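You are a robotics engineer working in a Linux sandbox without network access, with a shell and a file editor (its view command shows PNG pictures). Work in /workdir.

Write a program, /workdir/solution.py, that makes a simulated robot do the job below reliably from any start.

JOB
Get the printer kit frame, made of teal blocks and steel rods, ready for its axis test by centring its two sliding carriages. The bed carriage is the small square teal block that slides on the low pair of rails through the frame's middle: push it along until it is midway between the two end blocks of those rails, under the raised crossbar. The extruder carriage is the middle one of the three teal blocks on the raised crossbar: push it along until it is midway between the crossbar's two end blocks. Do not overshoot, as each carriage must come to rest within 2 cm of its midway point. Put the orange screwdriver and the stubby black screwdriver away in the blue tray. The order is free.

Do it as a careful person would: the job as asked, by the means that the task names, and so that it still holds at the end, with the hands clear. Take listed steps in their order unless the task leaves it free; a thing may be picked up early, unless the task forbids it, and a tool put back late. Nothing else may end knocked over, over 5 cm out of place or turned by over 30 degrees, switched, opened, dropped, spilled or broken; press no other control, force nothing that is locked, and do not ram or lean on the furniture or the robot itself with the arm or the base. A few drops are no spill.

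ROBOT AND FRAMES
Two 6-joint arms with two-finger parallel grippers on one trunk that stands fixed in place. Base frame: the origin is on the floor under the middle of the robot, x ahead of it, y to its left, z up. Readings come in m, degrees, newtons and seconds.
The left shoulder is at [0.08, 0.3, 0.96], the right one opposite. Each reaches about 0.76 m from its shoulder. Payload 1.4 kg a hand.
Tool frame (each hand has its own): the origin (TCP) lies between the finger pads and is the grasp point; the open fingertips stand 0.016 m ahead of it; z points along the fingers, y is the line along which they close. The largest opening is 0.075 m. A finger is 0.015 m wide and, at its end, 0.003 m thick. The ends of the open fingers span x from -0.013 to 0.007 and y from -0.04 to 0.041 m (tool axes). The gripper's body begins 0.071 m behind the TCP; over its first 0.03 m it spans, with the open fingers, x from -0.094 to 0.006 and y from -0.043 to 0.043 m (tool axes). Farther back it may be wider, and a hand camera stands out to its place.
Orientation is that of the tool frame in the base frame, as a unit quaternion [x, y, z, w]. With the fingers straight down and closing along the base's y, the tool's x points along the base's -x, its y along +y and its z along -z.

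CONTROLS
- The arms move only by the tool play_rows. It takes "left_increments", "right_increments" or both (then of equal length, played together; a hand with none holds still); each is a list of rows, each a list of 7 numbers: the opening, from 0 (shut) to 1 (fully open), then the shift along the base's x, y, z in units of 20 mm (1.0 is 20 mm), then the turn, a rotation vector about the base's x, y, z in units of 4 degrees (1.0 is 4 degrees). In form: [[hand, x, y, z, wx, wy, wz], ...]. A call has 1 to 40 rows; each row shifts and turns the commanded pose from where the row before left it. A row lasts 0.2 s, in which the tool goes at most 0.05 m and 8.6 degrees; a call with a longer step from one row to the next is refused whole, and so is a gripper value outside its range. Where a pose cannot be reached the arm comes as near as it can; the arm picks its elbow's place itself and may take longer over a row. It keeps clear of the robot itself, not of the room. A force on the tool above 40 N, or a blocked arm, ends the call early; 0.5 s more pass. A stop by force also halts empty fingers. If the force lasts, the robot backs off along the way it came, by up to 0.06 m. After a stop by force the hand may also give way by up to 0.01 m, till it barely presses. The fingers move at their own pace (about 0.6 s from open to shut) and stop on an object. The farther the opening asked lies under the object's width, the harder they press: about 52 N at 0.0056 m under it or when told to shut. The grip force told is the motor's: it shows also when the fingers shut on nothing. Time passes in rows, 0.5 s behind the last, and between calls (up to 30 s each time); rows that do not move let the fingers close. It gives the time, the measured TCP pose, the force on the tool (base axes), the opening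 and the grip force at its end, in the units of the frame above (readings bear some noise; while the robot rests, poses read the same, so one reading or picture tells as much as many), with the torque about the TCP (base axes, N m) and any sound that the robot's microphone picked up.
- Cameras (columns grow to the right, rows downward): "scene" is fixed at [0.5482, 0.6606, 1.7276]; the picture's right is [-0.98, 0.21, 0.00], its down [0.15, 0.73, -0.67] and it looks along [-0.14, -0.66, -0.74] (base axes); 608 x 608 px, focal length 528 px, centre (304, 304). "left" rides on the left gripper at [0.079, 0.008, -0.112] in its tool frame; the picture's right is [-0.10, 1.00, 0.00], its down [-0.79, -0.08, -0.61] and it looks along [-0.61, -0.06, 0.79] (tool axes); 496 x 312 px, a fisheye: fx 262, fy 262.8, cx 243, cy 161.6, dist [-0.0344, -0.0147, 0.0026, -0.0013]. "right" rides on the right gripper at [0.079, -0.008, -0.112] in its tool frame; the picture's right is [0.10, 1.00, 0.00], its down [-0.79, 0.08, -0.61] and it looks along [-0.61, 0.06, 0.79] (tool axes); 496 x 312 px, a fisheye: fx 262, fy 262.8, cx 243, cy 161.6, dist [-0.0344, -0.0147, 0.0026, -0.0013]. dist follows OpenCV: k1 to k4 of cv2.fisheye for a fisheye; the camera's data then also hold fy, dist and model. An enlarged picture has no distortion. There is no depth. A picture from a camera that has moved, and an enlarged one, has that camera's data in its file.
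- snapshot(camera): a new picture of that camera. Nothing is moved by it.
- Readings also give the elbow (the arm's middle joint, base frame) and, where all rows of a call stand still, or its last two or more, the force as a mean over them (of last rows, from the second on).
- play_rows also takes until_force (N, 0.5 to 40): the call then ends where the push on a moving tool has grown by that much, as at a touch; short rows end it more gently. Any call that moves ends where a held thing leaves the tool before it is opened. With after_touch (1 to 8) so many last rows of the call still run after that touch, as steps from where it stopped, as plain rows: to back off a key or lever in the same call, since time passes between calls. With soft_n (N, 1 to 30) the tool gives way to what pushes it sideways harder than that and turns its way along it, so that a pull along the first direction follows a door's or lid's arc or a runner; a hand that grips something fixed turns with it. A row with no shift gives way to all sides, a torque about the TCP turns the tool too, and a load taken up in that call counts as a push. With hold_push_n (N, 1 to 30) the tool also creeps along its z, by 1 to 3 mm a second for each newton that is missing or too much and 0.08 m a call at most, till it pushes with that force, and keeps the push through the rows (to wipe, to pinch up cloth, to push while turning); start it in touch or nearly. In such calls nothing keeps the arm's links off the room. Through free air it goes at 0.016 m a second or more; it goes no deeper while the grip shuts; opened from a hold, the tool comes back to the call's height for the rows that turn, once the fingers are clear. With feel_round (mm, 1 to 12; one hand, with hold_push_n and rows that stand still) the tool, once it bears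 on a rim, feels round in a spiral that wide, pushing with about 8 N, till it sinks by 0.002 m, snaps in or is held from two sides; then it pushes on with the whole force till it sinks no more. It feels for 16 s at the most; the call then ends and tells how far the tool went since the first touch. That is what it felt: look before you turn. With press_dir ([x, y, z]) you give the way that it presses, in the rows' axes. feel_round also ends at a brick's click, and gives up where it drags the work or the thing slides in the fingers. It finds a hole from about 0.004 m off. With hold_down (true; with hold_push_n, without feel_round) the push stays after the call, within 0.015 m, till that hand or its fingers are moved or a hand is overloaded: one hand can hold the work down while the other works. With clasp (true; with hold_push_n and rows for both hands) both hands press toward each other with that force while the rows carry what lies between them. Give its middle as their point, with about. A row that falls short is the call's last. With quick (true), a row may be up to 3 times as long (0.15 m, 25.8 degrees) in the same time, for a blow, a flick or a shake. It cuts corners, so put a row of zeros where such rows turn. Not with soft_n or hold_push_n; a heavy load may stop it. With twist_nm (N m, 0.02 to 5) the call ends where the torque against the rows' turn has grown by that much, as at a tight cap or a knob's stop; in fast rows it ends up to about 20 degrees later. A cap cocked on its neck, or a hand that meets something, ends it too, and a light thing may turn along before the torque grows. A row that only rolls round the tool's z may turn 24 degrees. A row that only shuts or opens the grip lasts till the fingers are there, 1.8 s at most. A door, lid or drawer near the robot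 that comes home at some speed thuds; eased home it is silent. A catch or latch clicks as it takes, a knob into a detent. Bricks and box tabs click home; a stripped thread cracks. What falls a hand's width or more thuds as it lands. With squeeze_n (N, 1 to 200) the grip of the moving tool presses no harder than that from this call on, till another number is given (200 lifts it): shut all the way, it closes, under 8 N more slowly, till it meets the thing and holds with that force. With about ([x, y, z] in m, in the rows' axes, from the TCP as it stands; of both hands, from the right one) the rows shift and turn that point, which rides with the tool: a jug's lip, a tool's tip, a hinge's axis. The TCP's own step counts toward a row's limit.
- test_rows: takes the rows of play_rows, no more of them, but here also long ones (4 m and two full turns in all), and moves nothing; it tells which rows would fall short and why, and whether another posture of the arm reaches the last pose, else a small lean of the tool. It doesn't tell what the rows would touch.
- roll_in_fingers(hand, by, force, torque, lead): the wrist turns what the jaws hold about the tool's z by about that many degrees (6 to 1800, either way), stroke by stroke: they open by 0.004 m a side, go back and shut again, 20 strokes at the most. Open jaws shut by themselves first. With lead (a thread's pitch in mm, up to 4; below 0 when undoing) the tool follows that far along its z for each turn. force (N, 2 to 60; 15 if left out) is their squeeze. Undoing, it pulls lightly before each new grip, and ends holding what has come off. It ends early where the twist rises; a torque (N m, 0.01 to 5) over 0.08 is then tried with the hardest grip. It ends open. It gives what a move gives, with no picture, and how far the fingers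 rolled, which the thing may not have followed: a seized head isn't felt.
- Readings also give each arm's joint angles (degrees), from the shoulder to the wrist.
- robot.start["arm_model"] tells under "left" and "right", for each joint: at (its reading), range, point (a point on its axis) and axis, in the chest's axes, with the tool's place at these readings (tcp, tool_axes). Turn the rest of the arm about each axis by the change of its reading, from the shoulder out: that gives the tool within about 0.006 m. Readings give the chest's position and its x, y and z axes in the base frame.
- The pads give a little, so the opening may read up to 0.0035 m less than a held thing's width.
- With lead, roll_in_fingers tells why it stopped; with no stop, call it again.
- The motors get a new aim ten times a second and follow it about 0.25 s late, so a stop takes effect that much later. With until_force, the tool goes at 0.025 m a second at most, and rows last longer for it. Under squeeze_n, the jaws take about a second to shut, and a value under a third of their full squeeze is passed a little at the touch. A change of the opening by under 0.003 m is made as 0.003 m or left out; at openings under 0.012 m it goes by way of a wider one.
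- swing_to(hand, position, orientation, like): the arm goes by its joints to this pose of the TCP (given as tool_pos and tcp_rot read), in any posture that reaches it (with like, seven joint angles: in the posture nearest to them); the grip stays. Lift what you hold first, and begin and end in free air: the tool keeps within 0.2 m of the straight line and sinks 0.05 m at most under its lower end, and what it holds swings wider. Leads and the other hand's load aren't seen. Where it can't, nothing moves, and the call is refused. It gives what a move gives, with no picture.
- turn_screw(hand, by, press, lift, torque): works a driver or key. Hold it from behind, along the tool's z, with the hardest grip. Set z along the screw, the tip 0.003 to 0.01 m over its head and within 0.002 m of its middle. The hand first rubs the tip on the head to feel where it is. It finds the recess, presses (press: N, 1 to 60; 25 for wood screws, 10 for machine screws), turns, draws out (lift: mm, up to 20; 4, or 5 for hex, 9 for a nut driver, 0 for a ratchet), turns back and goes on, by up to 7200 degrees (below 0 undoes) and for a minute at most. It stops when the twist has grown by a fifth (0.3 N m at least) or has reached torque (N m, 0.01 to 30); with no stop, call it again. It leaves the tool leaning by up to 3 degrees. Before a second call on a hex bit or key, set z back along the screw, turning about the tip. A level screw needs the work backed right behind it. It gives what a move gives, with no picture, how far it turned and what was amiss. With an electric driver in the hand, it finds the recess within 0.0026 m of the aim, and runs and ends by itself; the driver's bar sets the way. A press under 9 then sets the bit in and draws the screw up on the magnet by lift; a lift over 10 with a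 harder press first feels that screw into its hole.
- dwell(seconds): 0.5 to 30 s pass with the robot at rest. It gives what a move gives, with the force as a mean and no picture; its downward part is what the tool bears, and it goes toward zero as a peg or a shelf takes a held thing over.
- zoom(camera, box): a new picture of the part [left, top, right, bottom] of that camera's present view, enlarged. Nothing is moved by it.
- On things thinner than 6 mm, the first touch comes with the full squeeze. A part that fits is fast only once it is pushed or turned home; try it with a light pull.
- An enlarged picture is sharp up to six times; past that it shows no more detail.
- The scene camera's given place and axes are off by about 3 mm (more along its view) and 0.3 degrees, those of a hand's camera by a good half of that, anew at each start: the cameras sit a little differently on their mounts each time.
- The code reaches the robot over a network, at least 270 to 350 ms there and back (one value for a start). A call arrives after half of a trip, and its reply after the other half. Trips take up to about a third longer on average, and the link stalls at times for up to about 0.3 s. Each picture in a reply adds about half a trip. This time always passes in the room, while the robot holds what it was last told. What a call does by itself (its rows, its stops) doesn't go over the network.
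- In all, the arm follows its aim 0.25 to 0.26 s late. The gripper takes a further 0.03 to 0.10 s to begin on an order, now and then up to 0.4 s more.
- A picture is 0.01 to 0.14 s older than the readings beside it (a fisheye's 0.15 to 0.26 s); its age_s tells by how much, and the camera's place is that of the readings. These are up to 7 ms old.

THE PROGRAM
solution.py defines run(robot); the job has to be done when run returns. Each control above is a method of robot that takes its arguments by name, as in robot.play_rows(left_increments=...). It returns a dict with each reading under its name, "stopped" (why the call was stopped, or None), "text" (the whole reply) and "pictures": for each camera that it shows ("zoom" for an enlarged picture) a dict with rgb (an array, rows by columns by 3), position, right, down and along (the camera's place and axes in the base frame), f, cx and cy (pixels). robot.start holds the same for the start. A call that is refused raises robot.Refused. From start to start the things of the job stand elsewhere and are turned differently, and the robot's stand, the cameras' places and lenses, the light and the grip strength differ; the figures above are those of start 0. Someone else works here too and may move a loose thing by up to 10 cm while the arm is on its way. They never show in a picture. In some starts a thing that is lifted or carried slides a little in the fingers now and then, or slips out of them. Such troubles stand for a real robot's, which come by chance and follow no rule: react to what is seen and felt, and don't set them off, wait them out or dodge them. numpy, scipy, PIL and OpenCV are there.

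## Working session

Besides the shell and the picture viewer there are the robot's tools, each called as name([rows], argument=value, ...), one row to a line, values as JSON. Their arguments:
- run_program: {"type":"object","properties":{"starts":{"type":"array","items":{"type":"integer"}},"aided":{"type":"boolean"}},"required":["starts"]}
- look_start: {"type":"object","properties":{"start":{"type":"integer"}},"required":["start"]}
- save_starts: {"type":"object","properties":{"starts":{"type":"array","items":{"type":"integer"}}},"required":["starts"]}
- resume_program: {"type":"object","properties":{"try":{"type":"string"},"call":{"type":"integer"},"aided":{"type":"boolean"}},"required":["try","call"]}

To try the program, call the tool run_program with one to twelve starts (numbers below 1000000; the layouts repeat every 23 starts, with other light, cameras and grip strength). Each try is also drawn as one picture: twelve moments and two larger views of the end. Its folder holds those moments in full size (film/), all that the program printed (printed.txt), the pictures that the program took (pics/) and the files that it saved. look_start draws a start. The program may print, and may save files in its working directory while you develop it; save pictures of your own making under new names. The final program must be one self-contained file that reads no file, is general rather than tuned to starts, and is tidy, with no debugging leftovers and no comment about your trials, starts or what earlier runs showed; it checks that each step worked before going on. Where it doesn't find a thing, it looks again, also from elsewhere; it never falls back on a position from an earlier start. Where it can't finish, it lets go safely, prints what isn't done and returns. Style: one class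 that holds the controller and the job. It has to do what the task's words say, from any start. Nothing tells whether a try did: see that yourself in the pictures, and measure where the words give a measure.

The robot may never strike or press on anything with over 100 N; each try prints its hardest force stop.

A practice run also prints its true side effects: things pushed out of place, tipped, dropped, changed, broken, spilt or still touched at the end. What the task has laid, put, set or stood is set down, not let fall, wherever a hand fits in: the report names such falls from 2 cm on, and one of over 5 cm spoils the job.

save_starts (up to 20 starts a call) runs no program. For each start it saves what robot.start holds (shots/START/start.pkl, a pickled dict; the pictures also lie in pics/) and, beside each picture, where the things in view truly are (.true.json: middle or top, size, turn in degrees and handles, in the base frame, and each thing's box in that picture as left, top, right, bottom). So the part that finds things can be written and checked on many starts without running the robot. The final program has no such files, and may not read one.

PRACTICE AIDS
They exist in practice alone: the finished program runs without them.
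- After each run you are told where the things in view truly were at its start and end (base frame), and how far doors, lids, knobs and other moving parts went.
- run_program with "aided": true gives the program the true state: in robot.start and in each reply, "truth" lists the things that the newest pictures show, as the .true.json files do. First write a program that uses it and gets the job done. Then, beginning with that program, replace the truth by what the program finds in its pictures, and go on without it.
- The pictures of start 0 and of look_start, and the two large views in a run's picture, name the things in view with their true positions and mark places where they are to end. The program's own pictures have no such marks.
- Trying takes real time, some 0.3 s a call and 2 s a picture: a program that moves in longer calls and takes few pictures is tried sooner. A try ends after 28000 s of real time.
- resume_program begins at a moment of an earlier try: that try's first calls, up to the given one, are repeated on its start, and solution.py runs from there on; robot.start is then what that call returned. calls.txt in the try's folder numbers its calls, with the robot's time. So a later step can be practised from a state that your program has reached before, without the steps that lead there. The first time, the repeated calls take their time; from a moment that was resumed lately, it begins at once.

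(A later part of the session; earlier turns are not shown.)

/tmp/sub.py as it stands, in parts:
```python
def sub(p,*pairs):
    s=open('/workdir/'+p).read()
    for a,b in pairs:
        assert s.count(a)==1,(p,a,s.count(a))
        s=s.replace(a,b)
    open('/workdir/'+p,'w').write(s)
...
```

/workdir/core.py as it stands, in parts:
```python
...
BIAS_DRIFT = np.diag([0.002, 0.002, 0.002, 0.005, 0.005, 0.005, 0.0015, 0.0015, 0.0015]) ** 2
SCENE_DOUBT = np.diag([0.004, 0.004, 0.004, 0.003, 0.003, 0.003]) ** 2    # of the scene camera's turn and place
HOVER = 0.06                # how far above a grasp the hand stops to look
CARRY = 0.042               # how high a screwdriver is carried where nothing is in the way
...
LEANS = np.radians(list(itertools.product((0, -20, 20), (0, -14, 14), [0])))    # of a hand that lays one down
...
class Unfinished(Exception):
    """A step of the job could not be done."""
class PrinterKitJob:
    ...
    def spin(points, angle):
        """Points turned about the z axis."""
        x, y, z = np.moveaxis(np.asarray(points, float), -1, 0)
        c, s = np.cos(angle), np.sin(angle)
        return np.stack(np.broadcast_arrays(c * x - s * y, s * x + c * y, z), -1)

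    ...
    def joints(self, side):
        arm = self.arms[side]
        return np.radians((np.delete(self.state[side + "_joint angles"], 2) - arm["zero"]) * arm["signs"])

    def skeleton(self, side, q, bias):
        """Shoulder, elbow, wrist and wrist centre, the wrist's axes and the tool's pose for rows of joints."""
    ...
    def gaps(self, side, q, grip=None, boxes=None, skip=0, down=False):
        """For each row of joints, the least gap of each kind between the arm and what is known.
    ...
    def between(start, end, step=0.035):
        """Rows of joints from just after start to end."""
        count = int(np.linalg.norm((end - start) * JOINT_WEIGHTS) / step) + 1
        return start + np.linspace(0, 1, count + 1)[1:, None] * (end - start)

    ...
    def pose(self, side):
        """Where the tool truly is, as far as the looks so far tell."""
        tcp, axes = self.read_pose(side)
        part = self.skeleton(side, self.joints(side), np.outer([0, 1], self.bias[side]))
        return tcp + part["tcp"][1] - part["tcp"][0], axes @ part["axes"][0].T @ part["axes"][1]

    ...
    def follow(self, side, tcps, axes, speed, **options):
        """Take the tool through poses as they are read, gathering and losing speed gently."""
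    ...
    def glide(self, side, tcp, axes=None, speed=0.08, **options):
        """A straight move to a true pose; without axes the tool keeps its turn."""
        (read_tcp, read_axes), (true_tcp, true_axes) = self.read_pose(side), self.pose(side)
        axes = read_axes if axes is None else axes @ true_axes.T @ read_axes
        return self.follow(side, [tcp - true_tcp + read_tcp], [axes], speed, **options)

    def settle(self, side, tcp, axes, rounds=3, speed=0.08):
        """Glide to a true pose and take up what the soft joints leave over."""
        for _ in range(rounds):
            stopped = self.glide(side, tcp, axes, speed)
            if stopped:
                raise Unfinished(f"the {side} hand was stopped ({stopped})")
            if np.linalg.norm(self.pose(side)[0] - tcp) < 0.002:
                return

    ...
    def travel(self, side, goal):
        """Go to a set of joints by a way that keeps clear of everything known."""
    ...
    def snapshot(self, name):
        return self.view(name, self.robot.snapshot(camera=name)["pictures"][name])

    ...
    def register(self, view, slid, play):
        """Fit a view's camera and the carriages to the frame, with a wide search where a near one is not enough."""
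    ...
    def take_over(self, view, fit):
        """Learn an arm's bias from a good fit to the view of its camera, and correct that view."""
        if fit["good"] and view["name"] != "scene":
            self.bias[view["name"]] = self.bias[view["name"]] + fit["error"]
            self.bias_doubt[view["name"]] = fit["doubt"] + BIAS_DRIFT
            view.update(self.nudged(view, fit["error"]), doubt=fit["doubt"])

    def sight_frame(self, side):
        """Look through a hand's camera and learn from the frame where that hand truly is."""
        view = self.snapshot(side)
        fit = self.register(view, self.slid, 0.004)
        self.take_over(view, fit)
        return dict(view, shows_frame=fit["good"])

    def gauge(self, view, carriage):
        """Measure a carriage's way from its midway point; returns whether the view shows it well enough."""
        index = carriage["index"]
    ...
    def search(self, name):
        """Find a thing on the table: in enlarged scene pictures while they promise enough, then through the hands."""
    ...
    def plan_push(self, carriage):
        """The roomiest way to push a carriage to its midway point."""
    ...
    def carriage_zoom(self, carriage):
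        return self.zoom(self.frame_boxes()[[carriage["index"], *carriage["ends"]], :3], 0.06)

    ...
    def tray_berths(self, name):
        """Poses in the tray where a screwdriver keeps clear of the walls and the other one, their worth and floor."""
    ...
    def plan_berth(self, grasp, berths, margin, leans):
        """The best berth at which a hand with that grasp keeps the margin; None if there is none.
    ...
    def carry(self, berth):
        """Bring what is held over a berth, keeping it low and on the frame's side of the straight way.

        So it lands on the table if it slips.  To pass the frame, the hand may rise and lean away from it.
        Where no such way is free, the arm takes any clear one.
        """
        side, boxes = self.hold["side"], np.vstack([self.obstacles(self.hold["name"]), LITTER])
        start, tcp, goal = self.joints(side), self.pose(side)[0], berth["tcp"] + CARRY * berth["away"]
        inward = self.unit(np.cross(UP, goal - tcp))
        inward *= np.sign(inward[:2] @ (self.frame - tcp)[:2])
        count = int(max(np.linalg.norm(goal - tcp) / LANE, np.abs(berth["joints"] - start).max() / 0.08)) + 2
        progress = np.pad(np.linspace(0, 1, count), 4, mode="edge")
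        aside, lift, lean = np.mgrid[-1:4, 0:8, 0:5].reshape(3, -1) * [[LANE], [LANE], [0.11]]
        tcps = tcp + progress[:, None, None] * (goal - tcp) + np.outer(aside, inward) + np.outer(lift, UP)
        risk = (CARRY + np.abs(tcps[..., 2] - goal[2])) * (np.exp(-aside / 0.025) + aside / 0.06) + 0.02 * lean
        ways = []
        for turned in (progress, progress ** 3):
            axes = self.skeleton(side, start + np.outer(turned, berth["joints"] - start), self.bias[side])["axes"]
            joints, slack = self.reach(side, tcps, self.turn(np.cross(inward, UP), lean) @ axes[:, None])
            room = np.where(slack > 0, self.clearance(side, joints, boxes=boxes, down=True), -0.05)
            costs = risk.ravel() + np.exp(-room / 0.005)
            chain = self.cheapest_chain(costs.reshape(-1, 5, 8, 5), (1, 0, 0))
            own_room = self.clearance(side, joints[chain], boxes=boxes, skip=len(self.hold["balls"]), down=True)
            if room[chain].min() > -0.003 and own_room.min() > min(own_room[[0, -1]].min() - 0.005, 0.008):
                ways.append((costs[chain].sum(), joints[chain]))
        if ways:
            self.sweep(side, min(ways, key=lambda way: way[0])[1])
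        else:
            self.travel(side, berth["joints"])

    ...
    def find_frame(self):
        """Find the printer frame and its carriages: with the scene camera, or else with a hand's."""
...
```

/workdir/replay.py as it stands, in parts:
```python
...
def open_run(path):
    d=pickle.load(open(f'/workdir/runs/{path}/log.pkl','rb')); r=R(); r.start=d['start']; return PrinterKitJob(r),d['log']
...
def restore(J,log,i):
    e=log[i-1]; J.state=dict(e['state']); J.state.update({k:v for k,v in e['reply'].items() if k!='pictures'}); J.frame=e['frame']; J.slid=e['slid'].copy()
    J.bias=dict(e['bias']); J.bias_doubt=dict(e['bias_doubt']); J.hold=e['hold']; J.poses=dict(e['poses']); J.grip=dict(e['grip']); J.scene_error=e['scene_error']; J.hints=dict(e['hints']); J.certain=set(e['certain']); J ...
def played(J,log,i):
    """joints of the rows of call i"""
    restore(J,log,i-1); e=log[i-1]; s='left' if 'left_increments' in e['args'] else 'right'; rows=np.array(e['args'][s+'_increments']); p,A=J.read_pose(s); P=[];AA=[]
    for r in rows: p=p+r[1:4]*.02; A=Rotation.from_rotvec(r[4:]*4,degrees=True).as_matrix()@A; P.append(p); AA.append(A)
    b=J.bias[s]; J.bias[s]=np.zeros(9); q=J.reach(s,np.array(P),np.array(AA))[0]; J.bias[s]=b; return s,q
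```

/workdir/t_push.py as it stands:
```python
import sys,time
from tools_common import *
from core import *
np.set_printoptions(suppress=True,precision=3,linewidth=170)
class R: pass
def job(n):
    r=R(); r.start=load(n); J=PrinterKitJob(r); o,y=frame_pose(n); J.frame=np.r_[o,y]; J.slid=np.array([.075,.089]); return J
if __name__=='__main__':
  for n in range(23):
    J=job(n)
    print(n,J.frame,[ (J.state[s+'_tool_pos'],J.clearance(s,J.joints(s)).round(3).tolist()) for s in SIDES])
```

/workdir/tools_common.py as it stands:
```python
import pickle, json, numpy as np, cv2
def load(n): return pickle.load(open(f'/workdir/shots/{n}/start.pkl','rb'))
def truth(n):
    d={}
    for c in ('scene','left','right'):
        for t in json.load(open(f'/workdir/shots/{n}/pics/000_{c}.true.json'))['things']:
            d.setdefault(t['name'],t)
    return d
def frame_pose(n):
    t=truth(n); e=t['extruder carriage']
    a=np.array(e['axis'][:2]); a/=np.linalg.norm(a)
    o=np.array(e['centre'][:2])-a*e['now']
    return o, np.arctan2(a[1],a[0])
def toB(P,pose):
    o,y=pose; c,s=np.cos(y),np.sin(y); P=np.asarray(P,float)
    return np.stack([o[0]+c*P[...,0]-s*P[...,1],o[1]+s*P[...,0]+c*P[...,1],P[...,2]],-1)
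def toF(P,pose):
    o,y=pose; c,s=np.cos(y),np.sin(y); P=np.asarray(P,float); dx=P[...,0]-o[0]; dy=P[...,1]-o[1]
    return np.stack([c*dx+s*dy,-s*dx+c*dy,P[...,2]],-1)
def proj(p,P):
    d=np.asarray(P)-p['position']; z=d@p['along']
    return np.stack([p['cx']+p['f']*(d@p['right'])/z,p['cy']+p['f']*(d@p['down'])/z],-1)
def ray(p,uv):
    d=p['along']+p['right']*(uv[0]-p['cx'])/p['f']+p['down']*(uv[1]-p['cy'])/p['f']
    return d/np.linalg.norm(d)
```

```bash
cd /workdir && cat src/20_arm.py
```

```text
    # ---------------------------------------------------------------- the arms' shape and reach

    def arm_geometry(self, side):
        """Link lengths and joint limits of one arm, with both arms' angles counted the same way."""
        model = self.robot.start["arm_model"][side]
        base, shoulder, _, elbow, wrist, tilt, roll = np.array(model["point"])
        axes = np.array(model["tool_axes"]).T
        centre = roll + axes[:, 2] * ((tilt - roll) @ axes[:, 2])
        sense = np.sign(model["axis"][0][2])
        signs, zero = np.array([sense, 1, 1, 1, sense, sense]), np.array([0, 0, 0, 0, 90.0, 0])
        limits = np.delete(model["range"], 2, axis=0) - zero[:, None]
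        forearm = wrist - elbow
        return dict(
            base=np.array([base[0], base[1], shoulder[2]]) + self.robot.start["chest position"],
            lead=np.linalg.norm((shoulder - base)[:2]), upper=np.linalg.norm(elbow - shoulder),
            fore=np.linalg.norm(forearm), link=np.linalg.norm(centre - wrist),
            crank=np.radians(model["at"][1] + model["at"][3]) - np.arctan2(np.hypot(*forearm[:2]), forearm[2]),
            tcp=axes.T @ (model["tcp"] - centre), signs=signs, zero=zero,
            limits=np.sort(np.radians(limits * signs[:, None]), axis=1))

    def joints(self, side):
        arm = self.arms[side]
        return np.radians((np.delete(self.state[side + "_joint angles"], 2) - arm["zero"]) * arm["signs"])

    def skeleton(self, side, q, bias):
        """Shoulder, elbow, wrist and wrist centre, the wrist's axes and the tool's pose for rows of joints."""
        arm, q = self.arms[side], q + bias[..., :6]
        x_axis, y_axis = np.eye(3)[:2]
        heading = self.turn(UP, q[:, 0])
        out = heading[:, :, 0]

        def link(length, pitch):
            return length * (np.sin(pitch)[:, None] * out + np.cos(pitch)[:, None] * UP)

        pitch = q[:, 1:4].sum(1)
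        shoulder = arm["base"] + bias[..., 6:] + arm["lead"] * out
        elbow = shoulder + link(arm["upper"], q[:, 1])
        wrist = elbow + link(arm["fore"], q[:, 1] + q[:, 2] - arm["crank"])
        centre = wrist + link(arm["link"], pitch)
        wrist_axes = heading @ self.turn(y_axis, pitch)
        axes = wrist_axes @ self.turn(x_axis, q[:, 4]) @ self.turn(UP, q[:, 5])
        return dict(shoulder=shoulder, elbow=elbow, wrist=wrist, centre=centre, wrist_axes=wrist_axes,
                    fore_axes=heading @ self.turn(y_axis, q[:, 1] + q[:, 2]),
                    tcp=centre + axes @ arm["tcp"], axes=axes)

    def bias_effect(self, side):
        """How the tool's turn and place change with each part of an arm's bias."""
        part = self.skeleton(side, self.joints(side), self.bias[side] + 1e-4 * np.eye(10, 9, -1))
        turns = Rotation.from_matrix(part["axes"][1:] @ part["axes"][0].T).as_rotvec()
        return np.c_[turns, part["tcp"][1:] - part["tcp"][0]].T / 1e-4

    def reach(self, side, tcp, axes):
        """Joints for true tool poses, and how far each set keeps from limits and full stretch (below 0: too far)."""
        arm, bias = self.arms[side], self.bias[side]
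        tcp, axes = np.reshape(tcp, (-1, 3)), np.reshape(axes, (-1, 3, 3))
        centre = tcp - axes @ arm["tcp"] - arm["base"] - bias[6:]
        heading = np.arctan2(centre[:, 1], centre[:, 0])
        local = self.turn(UP, -heading) @ axes
        pitch = np.arctan2(local[:, 0, 2], local[:, 2, 2]) % (2 * np.pi)
        tilt = -np.arcsin(np.clip(local[:, 1, 2], -1, 1))
        roll = np.arctan2(local[:, 1, 0], local[:, 1, 1])
        radius = np.hypot(centre[:, 0], centre[:, 1])
        out = radius - arm["lead"] - arm["link"] * np.sin(pitch)
        up = centre[:, 2] - arm["link"] * np.cos(pitch)
        cosine = (out ** 2 + up ** 2 - arm["upper"] ** 2 - arm["fore"] ** 2) / (2 * arm["upper"] * arm["fore"])
        bend = np.arccos(np.clip(cosine, -1, 1))
        lift = np.arctan2(out, up) - np.arctan2(arm["fore"] * np.sin(bend), arm["upper"] + arm["fore"] * np.cos(bend))
        q = np.stack([heading, lift, bend + arm["crank"], pitch - lift - bend - arm["crank"], tilt, roll], 1) - bias[:6]
        slack = np.minimum(q - arm["limits"][:, 0], arm["limits"][:, 1] - q).min(1)
        return q, np.minimum.reduce([slack, bend - 0.25, 4 * (radius - 0.08), 1.3 - np.abs(q[:, 4])])

    @staticmethod
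    def hand_balls(grip):
        """Balls (x, y, z, radius) that cover the hand in the tool's axes, the fingers' lower halves first."""
        half = STROKE * grip
        low = [(-0.007, 0.0015, 0.011, 0.005), (0.002, 0.0015, 0.011, 0.005), (-0.013, 0.003, -0.002, 0.007),
               (0.0, 0.003, -0.002, 0.007), (-0.020, 0.005, -0.018, 0.009), (-0.002, 0.005, -0.018, 0.009)]
        high = [(-0.030, 0.007, -0.036, 0.011), (-0.004, 0.008, -0.036, 0.011), (-0.055, 0.009, -0.055, 0.013),
                (-0.030, 0.011, -0.058, 0.014), (-0.006, 0.011, -0.058, 0.014), (-0.084, 0.008, -0.068, 0.012)]
        balls = [(x, sign * (half + y), z, r) for x, y, z, r in low + high for sign in (-1, 1)]
        balls += [(x, y, -0.086, 0.018) for x in (-0.078, -0.055, -0.032, -0.010) for y in (-0.028, 0.0, 0.028)]
        balls += [(-0.044, 0.0, z, 0.031) for z in (-0.115, -0.14, -0.165, -0.19)]
        balls += [(x, 0.0, -0.135 + 0.1 * x, 0.012) for x in (0.0, 0.02, 0.04, 0.06)]
        return np.array(balls + [(-0.085, 0.0, -0.108, 0.016), (0.089, 0.0, -0.123, 0.022)])

    def arm_balls(self, side, q, grip):
        """Middles and radii of balls that cover what a hand holds, the hand and the arm, and where the arm's begin."""
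        part = self.skeleton(side, q, self.bias[side])
        hand = self.hand_balls(grip)
        if self.hold and self.hold["side"] == side:
            hand = np.vstack([self.hold["balls"], hand])
        middles = [part["tcp"][:, None] + hand[:, :3] @ part["axes"].transpose(0, 2, 1)]
        back = part["fore_axes"][:, :, 0]
        links = [(part["centre"] - 0.072 * part["wrist_axes"][:, :, 0], 0.038),
                 ((part["centre"] + part["wrist"]) / 2 - 0.04 * part["wrist_axes"][:, :, 0], 0.03),
                 (part["wrist"], 0.042)]
        knee = part["elbow"] - 0.06 * back + 0.04 * part["fore_axes"][:, :, 2]
        links += [(part["wrist"] + t * (knee - part["wrist"]), 0.036) for t in np.linspace(0.17, 1, 6)]
        links += [(part["elbow"] + t * (part["shoulder"] - part["elbow"]), 0.042) for t in np.linspace(0, 1.2, 7)]
        middles.append(np.stack([middle for middle, _ in links], 1))
        return np.concatenate(middles, 1), np.r_[hand[:, 3], [radius for _, radius in links]], len(hand)
```

```bash
cd /workdir && export OMP_NUM_THREADS=1 && cat dev_trace.py | head -70; cat t_carry.py
```

```text
import traceback
TRACE = []
def note(*a):
    TRACE.append(f"{len(LOG):3d} " + " ".join(str(x) for x in a))
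def mm(x): return np.round(np.asarray(x) * 1000).astype(int).tolist()
def fpose(p): return None if p is None else mm(p[:2]) + [int(round(np.degrees(p[2]))) % 360]
class Traced(PrinterKitJob):
    def hs(self, s):
        (a, A), (b, B) = self.read_pose(s), self.pose(s)
        return f"sh{mm(b - a)} tw{np.degrees(Rotation.from_matrix(A.T @ B).as_rotvec()).round(1).tolist()}"
    def register(self, view, slid, doubt):
        f = super().register(view, slid, doubt); e = view["effect"] @ f["error"]; sd = np.sqrt(np.diag(view["effect"] @ f["doubt"] @ view["effect"].T))
        self._fit = f"{f['met']}/{f['due']} d{np.degrees(np.linalg.norm(e[:3])):.1f}{mm(e[3:])} sd{mm(sd[3:])} slid{mm(f['slid'])}+-{np.round(f['spread'][3:]*1000,1).tolist()}"
        return f
    def sight_frame(self, side):
        r = super().sight_frame(side); note("sight", side[0], self._fit, self.hs(side)); return r
    def gauge(self, view, carriage):
        b = mm(self.slid); r = super().gauge(view, carriage); note("gauge", view["name"][0], carriage["index"], r, b, "->", mm(self.slid), self._fit); return r
    def find_tool(self, view, tool, spot, reach=0.15, **k):
        p, m = super().find_tool(view, tool, spot, reach, **k); LOG[-1].setdefault("finds", []).append((tool["colour"], spot, reach, p, m, {x: view[x] for x in ("eye", "axes", "arms")}))
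        note("tool", view["name"][0], tool["colour"], mm(spot[:2]), reach, fpose(p), round(float(m), 2)); return p, m
    def find_tray(self, view, spot, *a):
        r = super().find_tray(view, spot, *a); note("tray", view["name"][0], mm(spot[:2]), fpose(r[0]), round(float(r[1]), 2), mm((view['effect'] @ r[2]['error'])[3:])); return r
    def glide(self, side, tcp, axes=None, *a, **k):
        p0 = self.pose(side)[0]; r = super().glide(side, tcp, axes, *a, **k)
        note("  glide", side[0], mm(tcp - p0), "off", mm(self.pose(side)[0] - tcp), "z", mm(self.pose(side)[0][2]), "F", np.round(self.state[side + "_ft_force"]).astype(int).tolist(), r or ""); return r
    def travel(self, side, goal, *a, **k):
        r = super().travel(side, goal, *a, **k); note("travel", side[0], mm(self.pose(side)[0]), "t", round(self.state["clock"])); return r
    def sweep(self, side, path):
        try:
            return super().sweep(side, path)
        finally:
            if self.hold: note("  sweep", side[0], len(path), "zmax", mm(self.skeleton(side, path, self.bias[side])["tcp"][:, 2].max()), "open", mm(self.state[side + "_opening"]), "t", round(self.state["clock"]))
    def carry(self, berth):
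        t = time.process_time(); note("CARRY", mm(berth["tcp"])); r = super().carry(berth); note("  carried cpu", round(time.process_time() - t, 1)); return r
    def set_grip(self, side, grip):
        super().set_grip(side, grip); note("grip", side[0], round(grip, 2), mm(self.state[side + "_opening"]), self.state[side + "_grip_force"])
    def plan_push(self, c):
        p = super().plan_push(c); note("PUSH", c["index"], p["side"]); return p
    def plan_grasp(self, name):
        t = time.process_time()
        p = super().plan_grasp(name); note("GRASP", name, p["side"], p["own_axes"][:, 2].round(2), p["own_axes"][0, 0].round(1), mm(p["own_tcp"]), mm(p["girth"]), round(p["grip"], 2), p["own_away"].round(2), "stopover", p["stopover"] and fpose(p["stopover"]["pose"]), f"cpu {time.process_time()-t:.1f}"); return p
    def touch_down(self, side, rows):
        p0 = self.pose(side)[0]; t = self.state["clock"]; super().touch_down(side, rows)
        note("  touch", side[0], mm(self.pose(side)[0] - p0), "z", mm(self.pose(side)[0][2]), "F", np.round(self.state[side + "_ft_force"]).astype(int).tolist(), round(self.state["clock"] - t, 1), self.state["stopped"] or "")
    def lay(self, berth):
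        note("LAY", fpose(berth["pose"]), mm(berth["tcp"]), berth["axes"][:, 2].round(2), "tray", fpose(self.poses.get(TRAY_NAME))); return super().lay(berth)
    def search(self, name):
        note("SEARCH", name, "t", round(self.state["clock"])); return super().search(name)
    def put_away(self, name):
        note("PUT_AWAY", name, "t", round(self.state["clock"])); return super().put_away(name)
def _init(self, *a):
    Exception.__init__(self, *a); note("UNFINISHED", *a)
Unfinished.__init__ = _init
def run(robot):
    J = make(robot, Traced)
    try:
        J.run()
    except Exception:
        note(traceback.format_exc()); print(traceback.format_exc()[-600:])
    finally:
        note("END", J.state["clock"], {k: fpose(p) for k, p in J.poses.items()}, mm(J.slid))
        open("trace.txt", "w").write("\n".join(TRACE) + "\n"); dump(robot)
from t_push import *
from cand import true_pose
def put(J,side,q):
    a=J.arms[side]; J.state[side+'_joint angles']=np.insert(np.degrees(q)*a['signs']+a['zero'],2,0); p=J.skeleton(side,q[None],np.zeros(9))
    J.state[side+'_tool_pos']=p['tcp'][0]; J.state[side+'_tcp_rot']=Rotation.from_matrix(p['axes'][0]).as_quat()
def parked(n):
    J=job(n); J.state=dict(J.state)
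    for s in SIDES: put(J,s,PARKED*[np.sign(J.arms[s]['base'][1]),1,1,1,1,1])
    tr=truth(n)['finished parts tray']; J.poses[TRAY_NAME]=J.hints[TRAY_NAME]=np.r_[tr['centre'][:2],np.radians(tr['yaw'])]
    J.stopovers=lambda name:(np.array([[.35,.08,a] for a in np.arange(0,6.2,.3)]),0,TABLE)
    return J
def lifted(J,g):
    tool=SCREWDRIVERS[g['name']]; pose=J.poses.pop(g['name']); tcp,axes=J.hand_pose(tool,g['own_tcp'],g['own_axes'],pose)
    put(J,g['side'],J.reach(g['side'],tcp+CARRY*J.spin(g['own_away'],pose[2]),axes)[0][0])
    balls=J.tool_balls(tool); balls[:,:3]=(balls[:,:3]-g['own_tcp'])@g['own_axes']; J.hold=dict(g,balls=balls); J.grip[g['side']]=0.
if __name__=='__main__':
  for n in map(int,sys.argv[1:]):
    J=parked(n); J.slid[:]=0
    for name in SCREWDRIVERS: J.poses[name]=true_pose(n,name)
    for name in SCREWDRIVERS:
        try: g=J.plan_grasp(name)
        except Unfinished: print(n,name[:6],'FAIL'); continue
        lifted(J,g); s=g['side']; b=g['stopover'] or J.plan_berth(dict(J.hold,joints=J.joints(s)),J.tray_berths(name),-.002,LEANS); out=[]
        def sweep(side,path):
            p=J.skeleton(side,path,np.zeros(9))['tcp']; F=toF(p,(J.frame[:2],J.frame[2])); r=J.clearance(side,path,boxes=J.obstacles(name),down=True)
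            out.extend([len(path),'umin',F[:,0].min().round(3),'zmax',F[:,2].max().round(3),'high',(F[:,2]>.83).sum(),'room',(r[[0,-1]]*1000).round(),(r[3:-3].min()*1000).round(),'dq',np.abs(np.diff(path,axis=0)).max().round(2)])
        J.sweep=sweep; t=time.time(); real=J.travel; J.travel=lambda *a:(out.append('TRAVEL'),real(*a)); J.carry(b); J.travel=real
        print(n,name[:6],s[0],'RELAY' if g['stopover'] else '',*out,round(time.time()-t,1)); J.poses[name]=b['pose']; J.hold=None; put(J,s,PARKED*[np.sign(J.arms[s]['base'][1]),1,1,1,1,1])
```

```bash
cd /workdir && grep -h " sight " runs/02[0-6]_*/trace.txt | python3 -c "
import sys,re,numpy as np
a=np.array([[int(x) for x in re.search(r' (\d+)/(\d+)',l).groups()] for l in sys.stdin])
print(len(a))
for lo,hi in((0,20),(20,40),(40,60),(60,100),(100,150),(150,999)):
    k=(a[:,1]>=lo)&(a[:,1]<hi); r=a[k,0]/np.maximum(a[k,1],1); print(lo,hi,k.sum(),np.percentile(r,[0,1,5,25,50]).round(2))
"; grep -H " sight " runs/02[0-6]_*/trace.txt | python3 -c "
import sys,re
for l in sys.stdin:
    m,d=[int(x) for x in re.search(r' (\d+)/(\d+)',l).groups()]
    if m<0.45*d-8: print(l[:70])
"
```

```text
1013
0 20 158 [0. 0. 0. 0. 0.]
20 40 87 [0.41 0.44 0.5  0.58 0.74]
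40 60 173 [0.   0.05 0.43 0.63 0.68]
60 100 139 [0.03 0.06 0.39 0.58 0.68]
100 150 267 [0.01 0.09 0.51 0.59 0.66]
150 999 189 [0.07 0.12 0.51 0.68 0.76]
runs/026_start218/trace.txt:104 sight l 24/173 d1.6[6, -4, 0] sd[5, 3,
runs/026_start218/trace.txt:107 sight l 21/181 d0.2[0, -1, 0] sd[4, 3,
runs/026_start218/trace.txt:110 sight l 27/176 d0.5[2, -2, 2] sd[4, 3,
runs/026_start218/trace.txt:146 sight r 2/102 d0.2[1, 0, 0] sd[11, 7, 
runs/026_start218/trace.txt:149 sight r 8/56 d1.6[-6, -1, -3] sd[8, 7,
runs/026_start218/trace.txt:151 sight r 11/63 d1.8[-6, -2, -3] sd[8, 6
runs/026_start218/trace.txt:154 sight r 11/58 d2.4[-6, -4, -3] sd[9, 7
runs/026_start218/trace.txt:174 sight r 8/63 d2.0[-6, -3, -3] sd[9, 7,
runs/026_start218/trace.txt:177 sight r 14/70 d3.6[0, -6, -1] sd[12, 9
runs/026_start218/trace.txt:180 sight r 3/46 d1.5[-7, -1, -3] sd[9, 8,
runs/026_start218/trace.txt:202 sight r 2/64 d1.3[-6, -2, -4] sd[10, 9
runs/026_start218/trace.txt:204 sight r 1/59 d0.4[-1, -2, -1] sd[14, 6
runs/026_start218/trace.txt:207 sight r 0/40 d0.0[0, 0, 0] sd[15, 10, 
runs/026_start218/trace.txt:229 sight r 2/79 d0.5[1, 2, 2] sd[14, 9, 8
runs/026_start218/trace.txt:232 sight r 12/179 d2.8[9, -14, -11] sd[4,
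runs/026_start218/trace.txt:234 sight r 1/106 d0.9[-3, -1, -4] sd[14, 
runs/026_start218/trace.txt:237 sight r 11/112 d2.1[-13, -3, -9] sd[5,
runs/026_start218/trace.txt:240 sight r 14/76 d1.6[7, -4, 5] sd[8, 4, 
runs/026_start218/trace.txt:243 sight r 12/147 d6.4[-4, -23, -9] sd[13
runs/026_start218/trace.txt:246 sight r 21/173 d1.4[-3, 5, 6] sd[5, 6,
runs/026_start218/trace.txt:253 sight r 11/93 d1.9[3, -9, -3] sd[6, 8,
```

```bash
cd /workdir && export OMP_NUM_THREADS=1 && cat > /tmp/tsw.py <<'E'
import sys,glob,os,re; sys.path.insert(0,'/workdir')
from replay import *
for d in sorted(glob.glob('/workdir/runs/02[0-6]_*')):
    name=os.path.basename(d)
    if not os.path.exists(d+'/log.pkl'): continue
    J,log=open_run(name)
    tr=open(d+'/trace.txt').read().splitlines()
    calls=sorted({int(l.split()[0]) for l in tr if re.match(r'\s*\d+\s+(sweep|travel)',l)})
    for c in calls:
        e=log[c-1]
        if not any(k.endswith('increments') for k in e['args']): continue
        c0=c
        p=log[c-2]
        while c0>2 and any(k.endswith('increments') and len(v)==40 for k,v in log[c0-2]['args'].items()): c0-=1
        try: qs=[played(J,log,i) for i in range(c0,c+1)]
        except Exception as x: print(name,c,'err',x); continue
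        s=qs[0][0]; q=np.vstack([x[1] for x in qs]); J.hold=e['hold']; J.grip=dict(e['grip'])
        restore(J,log,c0-1); J.hold=e['hold']; J.grip=dict(e['grip']); q=np.vstack([J.joints(s),q])
        g=J.gaps(s,q,down=True)[:,:2].min(1)*1000
        if g.min()<10: print(name[:12],c,s[0],'HOLD' if J.hold else '    ',len(q),'start',g[0].round(),'end',g[-1].round(),'min',g.min().round(),'at',g.argmin(),'first',g[:8].round())
    del J,log
E
python3 /tmp/tsw.py 2>&1 | tail -90
```

```text
Traceback (most recent call last):
  File "/tmp/tsw.py", line 19, in <module>
    g=J.gaps(s,q,down=True)[:,:2].min(1)*1000
      ~~~~~~^^^^^^^^^^^^^^^
  File "/workdir/core.py", line 337, in gaps
    boxes = self.frame_boxes() if boxes is None else boxes
            ~~~~~~~~~~~~~~~~^^
  File "/workdir/core.py", line 186, in frame_boxes
    boxes[:, :3] = self.placed(boxes[:, :3], frame)
                   ~~~~~~~~~~~^^^^^^^^^^^^^^^^^^^^^
  File "/workdir/core.py", line 177, in placed
    return self.spin(points, pose[2]) + [pose[0], pose[1], 0.0]
                             ~~~~^^^
TypeError: 'NoneType' object is not subscriptable
```

```bash
cd /workdir && export OMP_NUM_THREADS=1 && sed -i 's/        g=J.gaps(s,q,down=True)/        J.frame=e["frame"]; J.slid=e["slid"].copy()\n        g=J.gaps(s,q,down=True)/' /tmp/tsw.py && python3 /tmp/tsw.py 2>&1 | tail -90
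```

```text
020_start140 69 r      16 start 48.0 end 7.0 min 7.0 at 15 first [48. 48. 46. 44. 42. 37. 30. 24.]
020_start140 83 r HOLD 41 start 11.0 end 160.0 min 5.0 at 3 first [11. 11.  8.  5.  6.  9. 14. 22.]
020_start141 117 l HOLD 30 start 205.0 end 13.0 min 9.0 at 26 first [205. 206. 208. 198. 185. 160. 136. 113.]
020_start141 195 l HOLD 27 start 13.0 end 204.0 min 10.0 at 1 first [13. 10. 13. 20. 27. 27. 28. 28.]
020_start145 61 r      30 start 55.0 end 10.0 min 10.0 at 28 first [55. 56. 57. 58. 59. 57. 55. 53.]
020_start146 20 l      33 start 4.0 end 446.0 min 4.0 at 0 first [ 4.  9.  8. 16. 26. 39. 54. 71.]
020_start147 80 r HOLD 24 start 11.0 end 169.0 min 8.0 at 3 first [11. 12. 10.  8. 11. 15. 26. 27.]
020_start149 68 l HOLD 31 start 11.0 end 180.0 min 9.0 at 3 first [11. 12. 10.  9. 10. 13. 18. 27.]
020_start163 60 r      31 start 51.0 end 2.0 min 2.0 at 30 first [51. 46. 42. 41. 39. 41. 46. 45.]
020_start163 75 r HOLD 41 start 11.0 end 157.0 min 5.0 at 3 first [11. 10.  7.  5.  7. 10. 15. 23.]
021_start141 81 r HOLD 34 start 12.0 end 133.0 min 8.0 at 3 first [12. 13. 11.  8. 10. 11. 22. 25.]
021_start179 68 r      22 start 90.0 end 8.0 min 8.0 at 21 first [90. 89. 87. 86. 83. 78. 73. 68.]
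021_start179 82 r HOLD 25 start 13.0 end 117.0 min 8.0 at 2 first [13.  9.  8.  9. 14. 26. 26. 27.]
022_start186 68 r      23 start 44.0 end 3.0 min 3.0 at 21 first [44. 44. 45. 46. 46. 47. 48. 49.]
022_start186 84 r HOLD 41 start 11.0 end 160.0 min 5.0 at 3 first [11. 12.  8.  5.  5.  8. 14. 22.]
022_start189 79 l HOLD 20 start 11.0 end 122.0 min 7.0 at 2 first [11.  8.  7. 12. 20. 28. 28. 31.]
022_start193 56 r      18 start 200.0 end 8.0 min 8.0 at 17 first [200. 198. 177. 151. 124.  98.  69.  50.]
022_start193 70 r HOLD 26 start 12.0 end 164.0 min 7.0 at 3 first [12. 12. 10.  7.  8. 10. 18. 25.]
022_start206 24 l      33 start 0.0 end 449.0 min 0.0 at 0 first [ 0.  3.  5.  8. 17. 25. 35. 49.]
022_start206 68 r      24 start 86.0 end 9.0 min 8.0 at 22 first [86. 84. 80. 76. 72. 68. 64. 60.]
022_start206 84 r HOLD 37 start 12.0 end 93.0 min 8.0 at 3 first [12. 12. 10.  8.  8. 11. 16. 26.]
023_start189 79 l HOLD 19 start 11.0 end 120.0 min 8.0 at 1 first [11.  8. 12. 22. 29. 29. 31. 29.]
026_start218 77 l      19 start 66.0 end 5.0 min 5.0 at 17 first [66. 65. 61. 57. 53. 49. 44. 40.]
026_start218 92 l HOLD 27 start -1.0 end 129.0 min -1.0 at 3 first [-1. -0.  1. -1. 15. 27. 28. 28.]
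026_start218 93 l HOLD 23 start 52.0 end -0.0 min -1.0 at 21 first [52. 51. 53. 54. 54. 51. 45. 38.]
026_start218 103 l      5 start -1.0 end 15.0 min -1.0 at 0 first [-1.  7. 15. 17. 15.]
026_start218 119 l HOLD 21 start 1.0 end 127.0 min 1.0 at 0 first [ 1.  5. 11. 11. 11.  8.  7. 12.]
026_start223 60 r      24 start 45.0 end 6.0 min 6.0 at 23 first [45. 46. 48. 52. 55. 55. 52. 50.]
026_start223 74 r HOLD 29 start 13.0 end 190.0 min 8.0 at 2 first [13.  8.  8. 12. 21. 25. 25. 26.]
026_start228 81 r HOLD 32 start 13.0 end 231.0 min 7.0 at 2 first [13.  8.  7. 12. 15. 26. 25. 26.]
026_start230 79 r HOLD 27 start 11.0 end 142.0 min 7.0 at 1 first [11.  7.  8. 20. 27. 28. 26. 25.]
026_start232 58 r      40 start 152.0 end 6.0 min 6.0 at 39 first [152. 152. 152. 151. 144. 128. 114. 101.]
026_start232 62 r      49 start 9.0 end 30.0 min 9.0 at 0 first [ 9. 10. 16. 36. 59. 70. 74. 68.]
026_start235 82 l HOLD 19 start 11.0 end 118.0 min 8.0 at 1 first [11.  8. 12. 19. 28. 29. 31. 28.]
026_start240 90 r HOLD 36 start 16.0 end 86.0 min 1.0 at 5 first [16. 16. 16. 14.  5.  1.  6. 20.]
```

```bash
cd /workdir && cat src/60_push.py && cat /tmp/sub.py build.sh && grep -n "shows_frame" src/*.py
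```

```text
    # ---------------------------------------------------------------- pushing a carriage

    def pushing_tcp(self, carriage, back, axes):
        """For each set of tool axes, the TCP at which the shut fingers touch the centred carriage from side back."""
        middle = self.placed(BLOCKS[carriage["index"], :3] + carriage["part"], self.frame)
        part = np.r_[middle, carriage["size"], BLOCKS[carriage["index"], 6] + self.frame[2]][None]
        fingers = self.hand_balls(0.0)[:FINGER_BALLS]
        aim = middle + self.spin(carriage["aim"], self.frame[2]) - axes @ carriage["touch"]
        balls = aim[:, None] + fingers[:, :3] @ axes.transpose(0, 2, 1)
        leads = np.arange(0.02, 0.08, 0.001)
        gaps = (self.box_distance(balls + leads[:, None, None, None] * back, part) - 0.85 * fingers[:, 3]).min(2)
        return aim + leads[(gaps < 0).sum(0).clip(0, len(leads) - 1), None] * back

    def plan_push(self, carriage):
        """The roomiest way to push a carriage to its midway point."""
        index, way = carriage["index"], self.slid[carriage["index"]]
        back = self.spin(np.sign(way) * carriage["axis"], self.frame[2])
        turns = np.array(list(itertools.product(range(0, 360, 4), carriage["dips"], range(0, 360, 15))), float)
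        options = Rotation.from_euler("ZYZ", turns + [0, 90, 0], degrees=True).as_matrix()
        if carriage["with_tips"]:
            square = options[:, :, 2] @ -back + 0.4
        else:
            square = options[:, :, 0] @ -back - np.abs(options[:, 2, 0])
        options, square = options[square > 0.45], square[square > 0.45]
        centred = self.pushing_tcp(carriage, back, options)
        away = self.unit(UP * carriage["with_tips"] - options[:, :, 2])
        behind = centred + (abs(way) + RUN_UP) * back
        stations = [(behind + 0.07 * away, way), (behind, way),
                    (centred + abs(way) / 2 * back, way / 2), (centred, 0.0)]
        plans = []
        for side in SIDES:
            joints, slack = zip(*[self.reach(side, tcp, options) for tcp, _ in stations])
            able = np.flatnonzero(np.min(slack, axis=0) > 0)
            if not len(able):
                continue
            fingers, body = [], []
            for q, (_, at) in zip(joints, stations):
                boxes = self.frame_boxes(slid=np.where(np.arange(2) == index, at, self.slid))
                body.append(self.clearance(side, q[able], 0.0, boxes=boxes, skip=FINGER_BALLS))
                fingers.append(self.clearance(side, q[able], 0.0, boxes=np.delete(boxes, carriage["rides"][0], axis=0),
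                                              skip=FINGERTIP_BALLS * carriage["with_tips"]))
            fingers, body, slack = np.min(fingers, axis=0), np.min(body, axis=0), np.min(slack, axis=0)[able]
            merit = (np.minimum(fingers, 0.02) + np.minimum(body, 0.04) + 0.04 * np.minimum(slack, 0.3)
                     + 0.06 * np.minimum(square[able], 0.95) - 0.002 * np.abs(joints[1][able, 4:]).sum(1))
            best = np.where(np.minimum(fingers, body) > 0.006, merit, -np.inf).argmax()
            if min(fingers[best], body[best]) > 0.006:
                pick = able[best]
                plans.append(dict(side=side, axes=options[pick], centred=centred[pick], away=away[pick], back=back,
                                  joints=joints[0][pick], merit=merit[best]))
        if not plans:
            raise Unfinished("neither hand can get behind it")
        return max(plans, key=lambda plan: plan["merit"])

    def carriage_zoom(self, carriage):
        return self.zoom(self.frame_boxes()[[carriage["index"], *carriage["ends"]], :3], 0.06)

    def push(self, carriage):
        """Bring the shut fingers behind a carriage, push it to its midway point and draw back."""
        plan = self.plan_push(carriage)
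        side, back, axes = plan["side"], plan["back"], plan["axes"]
        behind = plan["centred"] + (abs(self.slid[carriage["index"]]) + RUN_UP) * back
        self.park(self.other(side))
        self.set_grip(side, 0.0)
        self.travel(side, plan["joints"])
        if not (self.sight_frame(side)["shows_frame"] or self.gauge(self.carriage_zoom(carriage), carriage)):
            raise Unfinished("the frame does not stand where it was seen")
        try:
            self.settle(side, behind + 0.035 * plan["away"], axes)
            self.sight_frame(side)
            self.settle(side, behind, axes, speed=0.02)
            self.nudge(carriage, plan)
        finally:
            tcp = self.pose(side)[0]
            tcp = tcp + np.clip((behind - tcp) @ back, 0.0, 0.03) * back
            self.glide(side, tcp)
            self.settle(side, tcp + 0.07 * plan["away"], axes, 2)

    def nudge(self, carriage, plan):
        """Push along the rails in shrinking steps, with a look at the carriage after each."""
        index, side, back = carriage["index"], plan["side"], plan["back"]
        sense, way = np.sign(self.slid[index]), abs(self.slid[index])
        reckoned = plan["centred"] - self.pose(side)[0] + self.read_pose(side)[0]
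        lag = 0.0
        for _ in range(10):
            left = (self.read_pose(side)[0] - reckoned) @ back
            if left < way - 0.005:
                self.slid[index] = sense * (left + lag)
                if self.gauge(self.carriage_zoom(carriage), carriage) or self.gauge(self.snapshot(side), carriage):
                    lag = min(sense * self.slid[index] - left, 0.012)
            left += lag
            step = max(0.55 * left, min(left, 0.01))
            if left < 0.004 or self.glide(side, self.pose(side)[0] - step * back, speed=0.03):
                return

    def measure(self, carriage):
        """Measure a carriage's way from its midway point: with the scene camera, or else with a hand's."""
        self.park(*SIDES)
        view = self.carriage_zoom(carriage)
        if not self.register(view, self.slid, 0.012)["good"]:
            self.find_frame()
            view = self.carriage_zoom(carriage)
        block = self.frame_boxes()[[carriage["index"]]]
        corners = self.on_boxes(block, np.zeros(8, int), CORNERS * (block[0, 3:6] + 0.006))
        for _ in range(4):
            if self.gauge(view, carriage):
                return abs(self.slid[carriage["index"]])
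            side, joints, _ = self.vantage(corners, np.ones(8), SIDES, -10)
            self.park(self.other(side))
            self.travel(side, joints)
            view = self.snapshot(side)
        raise Unfinished("no camera shows where it stands")

    def centre(self, name):
        """Push a carriage until a look shows it at its midway point."""
        carriage, trouble = CARRIAGES[name], "the pushes fell short"
        way = self.measure(carriage)
        for _ in range(3):
            if way <= CENTRED:
                break
            try:
                self.push(carriage)
            except Unfinished as reason:
                trouble = str(reason)
            way = self.measure(carriage)
        if way > TOLERATED:
            raise Unfinished(f"it rests {way * 100:.1f} cm from its midway point, since {trouble}")
def sub(p,*pairs):
    s=open('/workdir/'+p).read()
    for a,b in pairs:
        assert s.count(a)==1,(p,a,s.count(a))
        s=s.replace(a,b)
    open('/workdir/'+p,'w').write(s)
def between(p,a,b,new):
    s=open('/workdir/'+p).read(); i=s.index(a); j=s.index(b,i+1) if b else len(s)
    open('/workdir/'+p,'w').write(s[:i]+new+s[j:])
#!/bin/bash
# core.py = all parts; solution.py = core + optional dev tail
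cd /workdir; cat src/[0-8]*.py > core.py
if [ -n "$1" ]; then cat core.py "$@" > solution.py; else cat core.py src/99_tail.py > solution.py; fi
src/40_vision.py:284:        return dict(view, shows_frame=fit["good"])
src/60_push.py:66:        if not (self.sight_frame(side)["shows_frame"] or self.gauge(self.carriage_zoom(carriage), carriage)):
```

```bash
cd /workdir && export OMP_NUM_THREADS=1 && python3 - <<'E'
import sys; sys.path.insert(0,'/tmp')
from sub import *
between('src/30_motion.py','    def settle(','    def travel(','''    def heed(self, side, stopped):
        """Give up on a move that was stopped, after a look whether it has shifted the frame."""
        if stopped:
            self.check_frame(self.snapshot("scene"))
            raise Unfinished(f"the {side} arm was stopped ({stopped})")

    def settle(self, side, tcp, axes, rounds=3, speed=0.08):
        """Glide to a true pose and take up what the soft joints leave over."""
        for _ in range(rounds):
            self.heed(side, self.glide(side, tcp, axes, speed))
            if np.linalg.norm(self.pose(side)[0] - tcp) < 0.002:
                return

    def sweep(self, side, path):
        """Take an arm through rows of joints.  Close to the frame, it catches up with each row before going on."""
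        part = self.skeleton(side, path, np.zeros(9))
        halts = ndimage.binary_dilation(self.gaps(side, path)[:, :2].min(1) < CLOSE)
        self.bias_doubt[side] = self.bias_doubt[side] + BIAS_DRIFT
        for leg in np.split(np.arange(len(path)), np.flatnonzero(halts[:-1]) + 1):
            for rows in [leg] + [leg[-1:]] * 2 * int(halts[leg[-1]]):
                if len(rows) > 1 or np.abs(self.joints(side) - path[rows]).max() > 0.015:
                    self.heed(side, self.follow(side, part["tcp"][rows], part["axes"][rows], 0.14))

''')
sub('src/00_head.py',('HOVER = 0.06 ','CLOSE = 0.014               # nearer to the frame than this, a lagging arm might catch on it\nHOVER = 0.06 '))
sub('src/40_vision.py',('''        fit = self.register(view, self.slid, 0.004)
        self.take_over(view, fit)
        return dict(view, shows_frame=fit["good"])
''','''        fit = self.register(view, self.slid, 0.004)
        if fit["met"] < 0.35 * fit["due"] - 5 and self.check_frame(self.snapshot("scene")):
            fit = self.register(view, self.slid, 0.004)
        self.take_over(view, fit)
        return view
'''),('''    def sight_frame(self, side):''','''    def check_frame(self, view):
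        """Find the frame anew if a scene view does not show it where it stood; returns whether that was needed."""
        lost = not self.register(view, self.slid, 0.012)["good"]
        if lost:
            self.find_frame()
        return lost

    def sight_frame(self, side):'''))
sub('src/60_push.py',('''        plan = self.plan_push(carriage)
''','''        plan, frame = self.plan_push(carriage), self.frame
'''),('''        if not (self.sight_frame(side)["shows_frame"] or self.gauge(self.carriage_zoom(carriage), carriage)):
''','''        self.sight_frame(side)
        if self.frame is not frame:
'''),('''        if not self.register(view, self.slid, 0.012)["good"]:
            self.find_frame()
''','''        if self.check_frame(view):
'''))
sub('src/70_tools.py',('np.mgrid[-1:4, 0:8, 0:5]','np.mgrid[-3:4, 0:8, 0:5]'),('costs.reshape(-1, 5, 8, 5), (1, 0, 0))','costs.reshape(-1, 7, 8, 5), (3, 0, 0))'))
E
cp core.py /tmp/core_v8.py; timeout 280 python3 t_carry.py 0 1 3 4 5 6 8 10 11 12 > /tmp/old.txt 2>&1; ./build.sh dev_log.py dev_trace.py; timeout 280 python3 t_carry.py 0 1 3 4 5 6 8 10 11 12 > /tmp/new.txt 2>&1; paste -d'\n' /tmp/old.txt /tmp/new.txt | cut -c1-150
```

```text
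0 orange l  32 umin -0.273 zmax 0.865 high 16 room [15. 24.] 11.0 dq 0.14 2.3
0 orange l  32 umin -0.296 zmax 0.865 high 16 room [15. 24.] 12.0 dq 0.14 2.9
0 stubby r  45 umin -0.273 zmax 0.877 high 14 room [35. 27.] 18.0 dq 0.3 2.7
0 stubby r  45 umin -0.273 zmax 0.877 high 14 room [35. 27.] 18.0 dq 0.3 4.1
1 orange r  33 umin -0.273 zmax 0.873 high 13 room [15. 24.] 12.0 dq 0.23 1.8
1 orange r  33 umin -0.297 zmax 0.873 high 12 room [15. 24.] 12.0 dq 0.23 2.6
1 stubby r  48 umin -0.279 zmax 0.865 high 11 room [35. 11.] 19.0 dq 0.25 3.0
1 stubby r  48 umin -0.279 zmax 0.865 high 11 room [35. 11.] 19.0 dq 0.25 4.2
3 orange r  36 umin -0.273 zmax 0.873 high 12 room [15. 17.] 12.0 dq 0.27 1.9
3 orange r  36 umin -0.273 zmax 0.873 high 12 room [15. 17.] 12.0 dq 0.27 2.9
3 stubby r RELAY 38 umin -0.287 zmax 0.874 high 16 room [51. 48.] 18.0 dq 0.25 2.1
3 stubby r RELAY 38 umin -0.287 zmax 0.874 high 16 room [51. 48.] 18.0 dq 0.25 3.0
4 orange r  33 umin -0.3 zmax 0.861 high 13 room [18. 28.] 18.0 dq 0.21 1.8
4 orange r  33 umin -0.3 zmax 0.861 high 13 room [18. 28.] 18.0 dq 0.21 2.6
4 stubby r  44 umin -0.274 zmax 0.878 high 17 room [26. 27.] 21.0 dq 0.22 2.6
4 stubby r  44 umin -0.274 zmax 0.878 high 17 room [26. 27.] 21.0 dq 0.22 3.8
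5 orange l  32 umin -0.273 zmax 0.865 high 16 room [15. 23.] 12.0 dq 0.11 2.1
5 orange l  32 umin -0.273 zmax 0.865 high 16 room [15. 23.] 12.0 dq 0.11 2.7
5 stubby r  44 umin -0.281 zmax 0.875 high 12 room [16. 25.] 19.0 dq 0.28 2.6
5 stubby r  44 umin -0.281 zmax 0.875 high 12 room [16. 25.] 19.0 dq 0.28 3.8
6 orange l  37 umin -0.277 zmax 0.866 high 15 room [15. 24.] 13.0 dq 0.15 2.2
6 orange l  37 umin -0.277 zmax 0.866 high 15 room [15. 24.] 13.0 dq 0.15 2.9
6 stubby l  46 umin -0.287 zmax 0.878 high 15 room [51. 25.] 21.0 dq 0.14 2.8
6 stubby l  46 umin -0.287 zmax 0.878 high 15 room [51. 25.] 21.0 dq 0.14 4.2
8 orange r  38 umin -0.288 zmax 0.863 high 14 room [19.  2.] 17.0 dq 0.26 2.1
8 orange r  38 umin -0.288 zmax 0.863 high 14 room [19.  2.] 17.0 dq 0.26 3.3
8 stubby r  49 umin -0.287 zmax 0.865 high 12 room [51. 12.] 22.0 dq 0.22 3.1
8 stubby r  49 umin -0.287 zmax 0.865 high 12 room [51. 12.] 22.0 dq 0.22 4.6
10 orange l  38 umin -0.273 zmax 0.869 high 23 room [15. 20.] 13.0 dq 0.12 2.2
10 orange l  38 umin -0.273 zmax 0.869 high 23 room [15. 20.] 13.0 dq 0.12 3.3
10 stubby r  50 umin -0.273 zmax 0.866 high 15 room [30.  7.] 17.0 dq 0.31 3.5
10 stubby r  50 umin -0.273 zmax 0.866 high 15 room [30.  7.] 17.0 dq 0.31 4.7
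11 orange l  34 umin -0.273 zmax 0.861 high 11 room [15. 14.] 11.0 dq 0.12 1.9
11 orange l  34 umin -0.273 zmax 0.861 high 11 room [15. 14.] 11.0 dq 0.12 2.7
11 stubby r  54 umin -0.293 zmax 0.878 high 18 room [55.  9.] 19.0 dq 0.23 3.8
11 stubby r  54 umin -0.293 zmax 0.878 high 18 room [55.  9.] 19.0 dq 0.23 4.6
12 orange l  27 umin -0.273 zmax 0.862 high 14 room [15. 28.] 11.0 dq 0.12 1.5
12 orange l  27 umin -0.273 zmax 0.862 high 14 room [15. 28.] 11.0 dq 0.12 2.1
12 stubby r  36 umin -0.272 zmax 0.875 high 10 room [18. 25.] 13.0 dq 0.34 2.0
12 stubby r  36 umin -0.272 zmax 0.875 high 10 room [18. 25.] 13.0 dq 0.34 2.9
```

```bash
cd /workdir && export OMP_NUM_THREADS=1 && cat > /tmp/tc2.py <<'E'
import sys; sys.path.insert(0,'/workdir')
from replay import *
for name,c in (('026_start218',92),('026_start218',119),('020_start140',83),('022_start186',84),('026_start240',90),('026_start228',81),('022_start189',79)):
    J,log=open_run(name)
    while any(k.endswith('increments') and len(v)==40 for k,v in log[c-2]['args'].items()): c-=1
    restore(J,log,c-1); e=log[c-1]; J.hold=e['hold']; J.grip=dict(e['grip']); J.poses=dict(e['poses']); s=J.hold['side']
    b=J.hold['stopover'] or J.plan_berth(dict(J.hold,joints=J.joints(s)),J.tray_berths(J.hold['name']),-.002,LEANS)
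    def sweep(side,path):
        p=J.skeleton(side,path,J.bias[side])['tcp']; F=J.spin(p-np.r_[J.frame[:2],0],-J.frame[2]); g=J.gaps(side,path)[:,:2].min(1)
        print(name,c,len(path),'gap',(g[:12]*1000).round(),'\n   u',(F[:12,0]*1000).round(),'\n   z',(F[:12,2]*1000).round())
    J.sweep=sweep; J.carry(b)
E
python3 /tmp/tc2.py
```

```text
026_start218 92 35 gap [-1.  4. 11. 20. 20. 13. 22. 25. 28. 28. 32. 24.] 
   u [-272. -283. -295. -307. -307. -292. -277. -263. -248. -234. -231. -228.] 
   z [792. 792. 804. 816. 828. 840. 853. 853. 866. 866. 867. 855.]
026_start218 119 33 gap [ 1. 11. 16. 25. 13. 11. 22. 24. 25. 25. 20. 22.] 
   u [-278. -290. -301. -313. -301. -286. -272. -257. -254. -251. -259. -256.] 
   z [792. 792. 804. 816. 828. 840. 853. 854. 854. 855. 844. 832.]
020_start140 83 38 gap [11. 12.  6.  5.  9. 14. 25. 24. 27. 33. 33. 35.] 
   u [-274. -262. -250. -250. -250. -249. -248. -247. -257. -244. -243. -242.] 
   z [800. 800. 812. 824. 836. 849. 861. 861. 861. 873. 873. 873.]
022_start186 84 38 gap [11. 12.  6.  5.  8. 13. 25. 26. 32. 32. 32. 34.] 
   u [-274. -262. -251. -251. -251. -249. -248. -259. -246. -244. -243. -242.] 
   z [799. 799. 811. 823. 835. 848. 860. 860. 872. 872. 872. 873.]
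026_start240 90 61 gap [16. 17. 17. 17. 18. 18. 18. 19. 19. 20. 21. 21.] 
   u [-264. -266. -268. -270. -272. -274. -276. -278. -280. -282. -285. -287.] 
   z [789. 792. 795. 798. 801. 805. 808. 812. 815. 819. 823. 828.]
026_start228 81 39 gap [13. 15. 16. 15. 16. 16. 25. 25. 26. 27. 27. 27.] 
   u [-273. -285. -297. -297. -297. -285. -273. -261. -262. -262. -262. -262.] 
   z [798. 798. 810. 822. 834. 846. 858. 858. 859. 859. 859. 859.]
022_start189 79 32 gap [12. 13. 17. 16. 12. 17. 30. 28. 31. 28. 29. 24.] 
   u [-275. -287. -299. -299. -287. -274. -261. -248. -258. -245. -244. -255.] 
   z [801. 801. 813. 825. 837. 850. 862. 863. 864. 864. 865. 854.]
```

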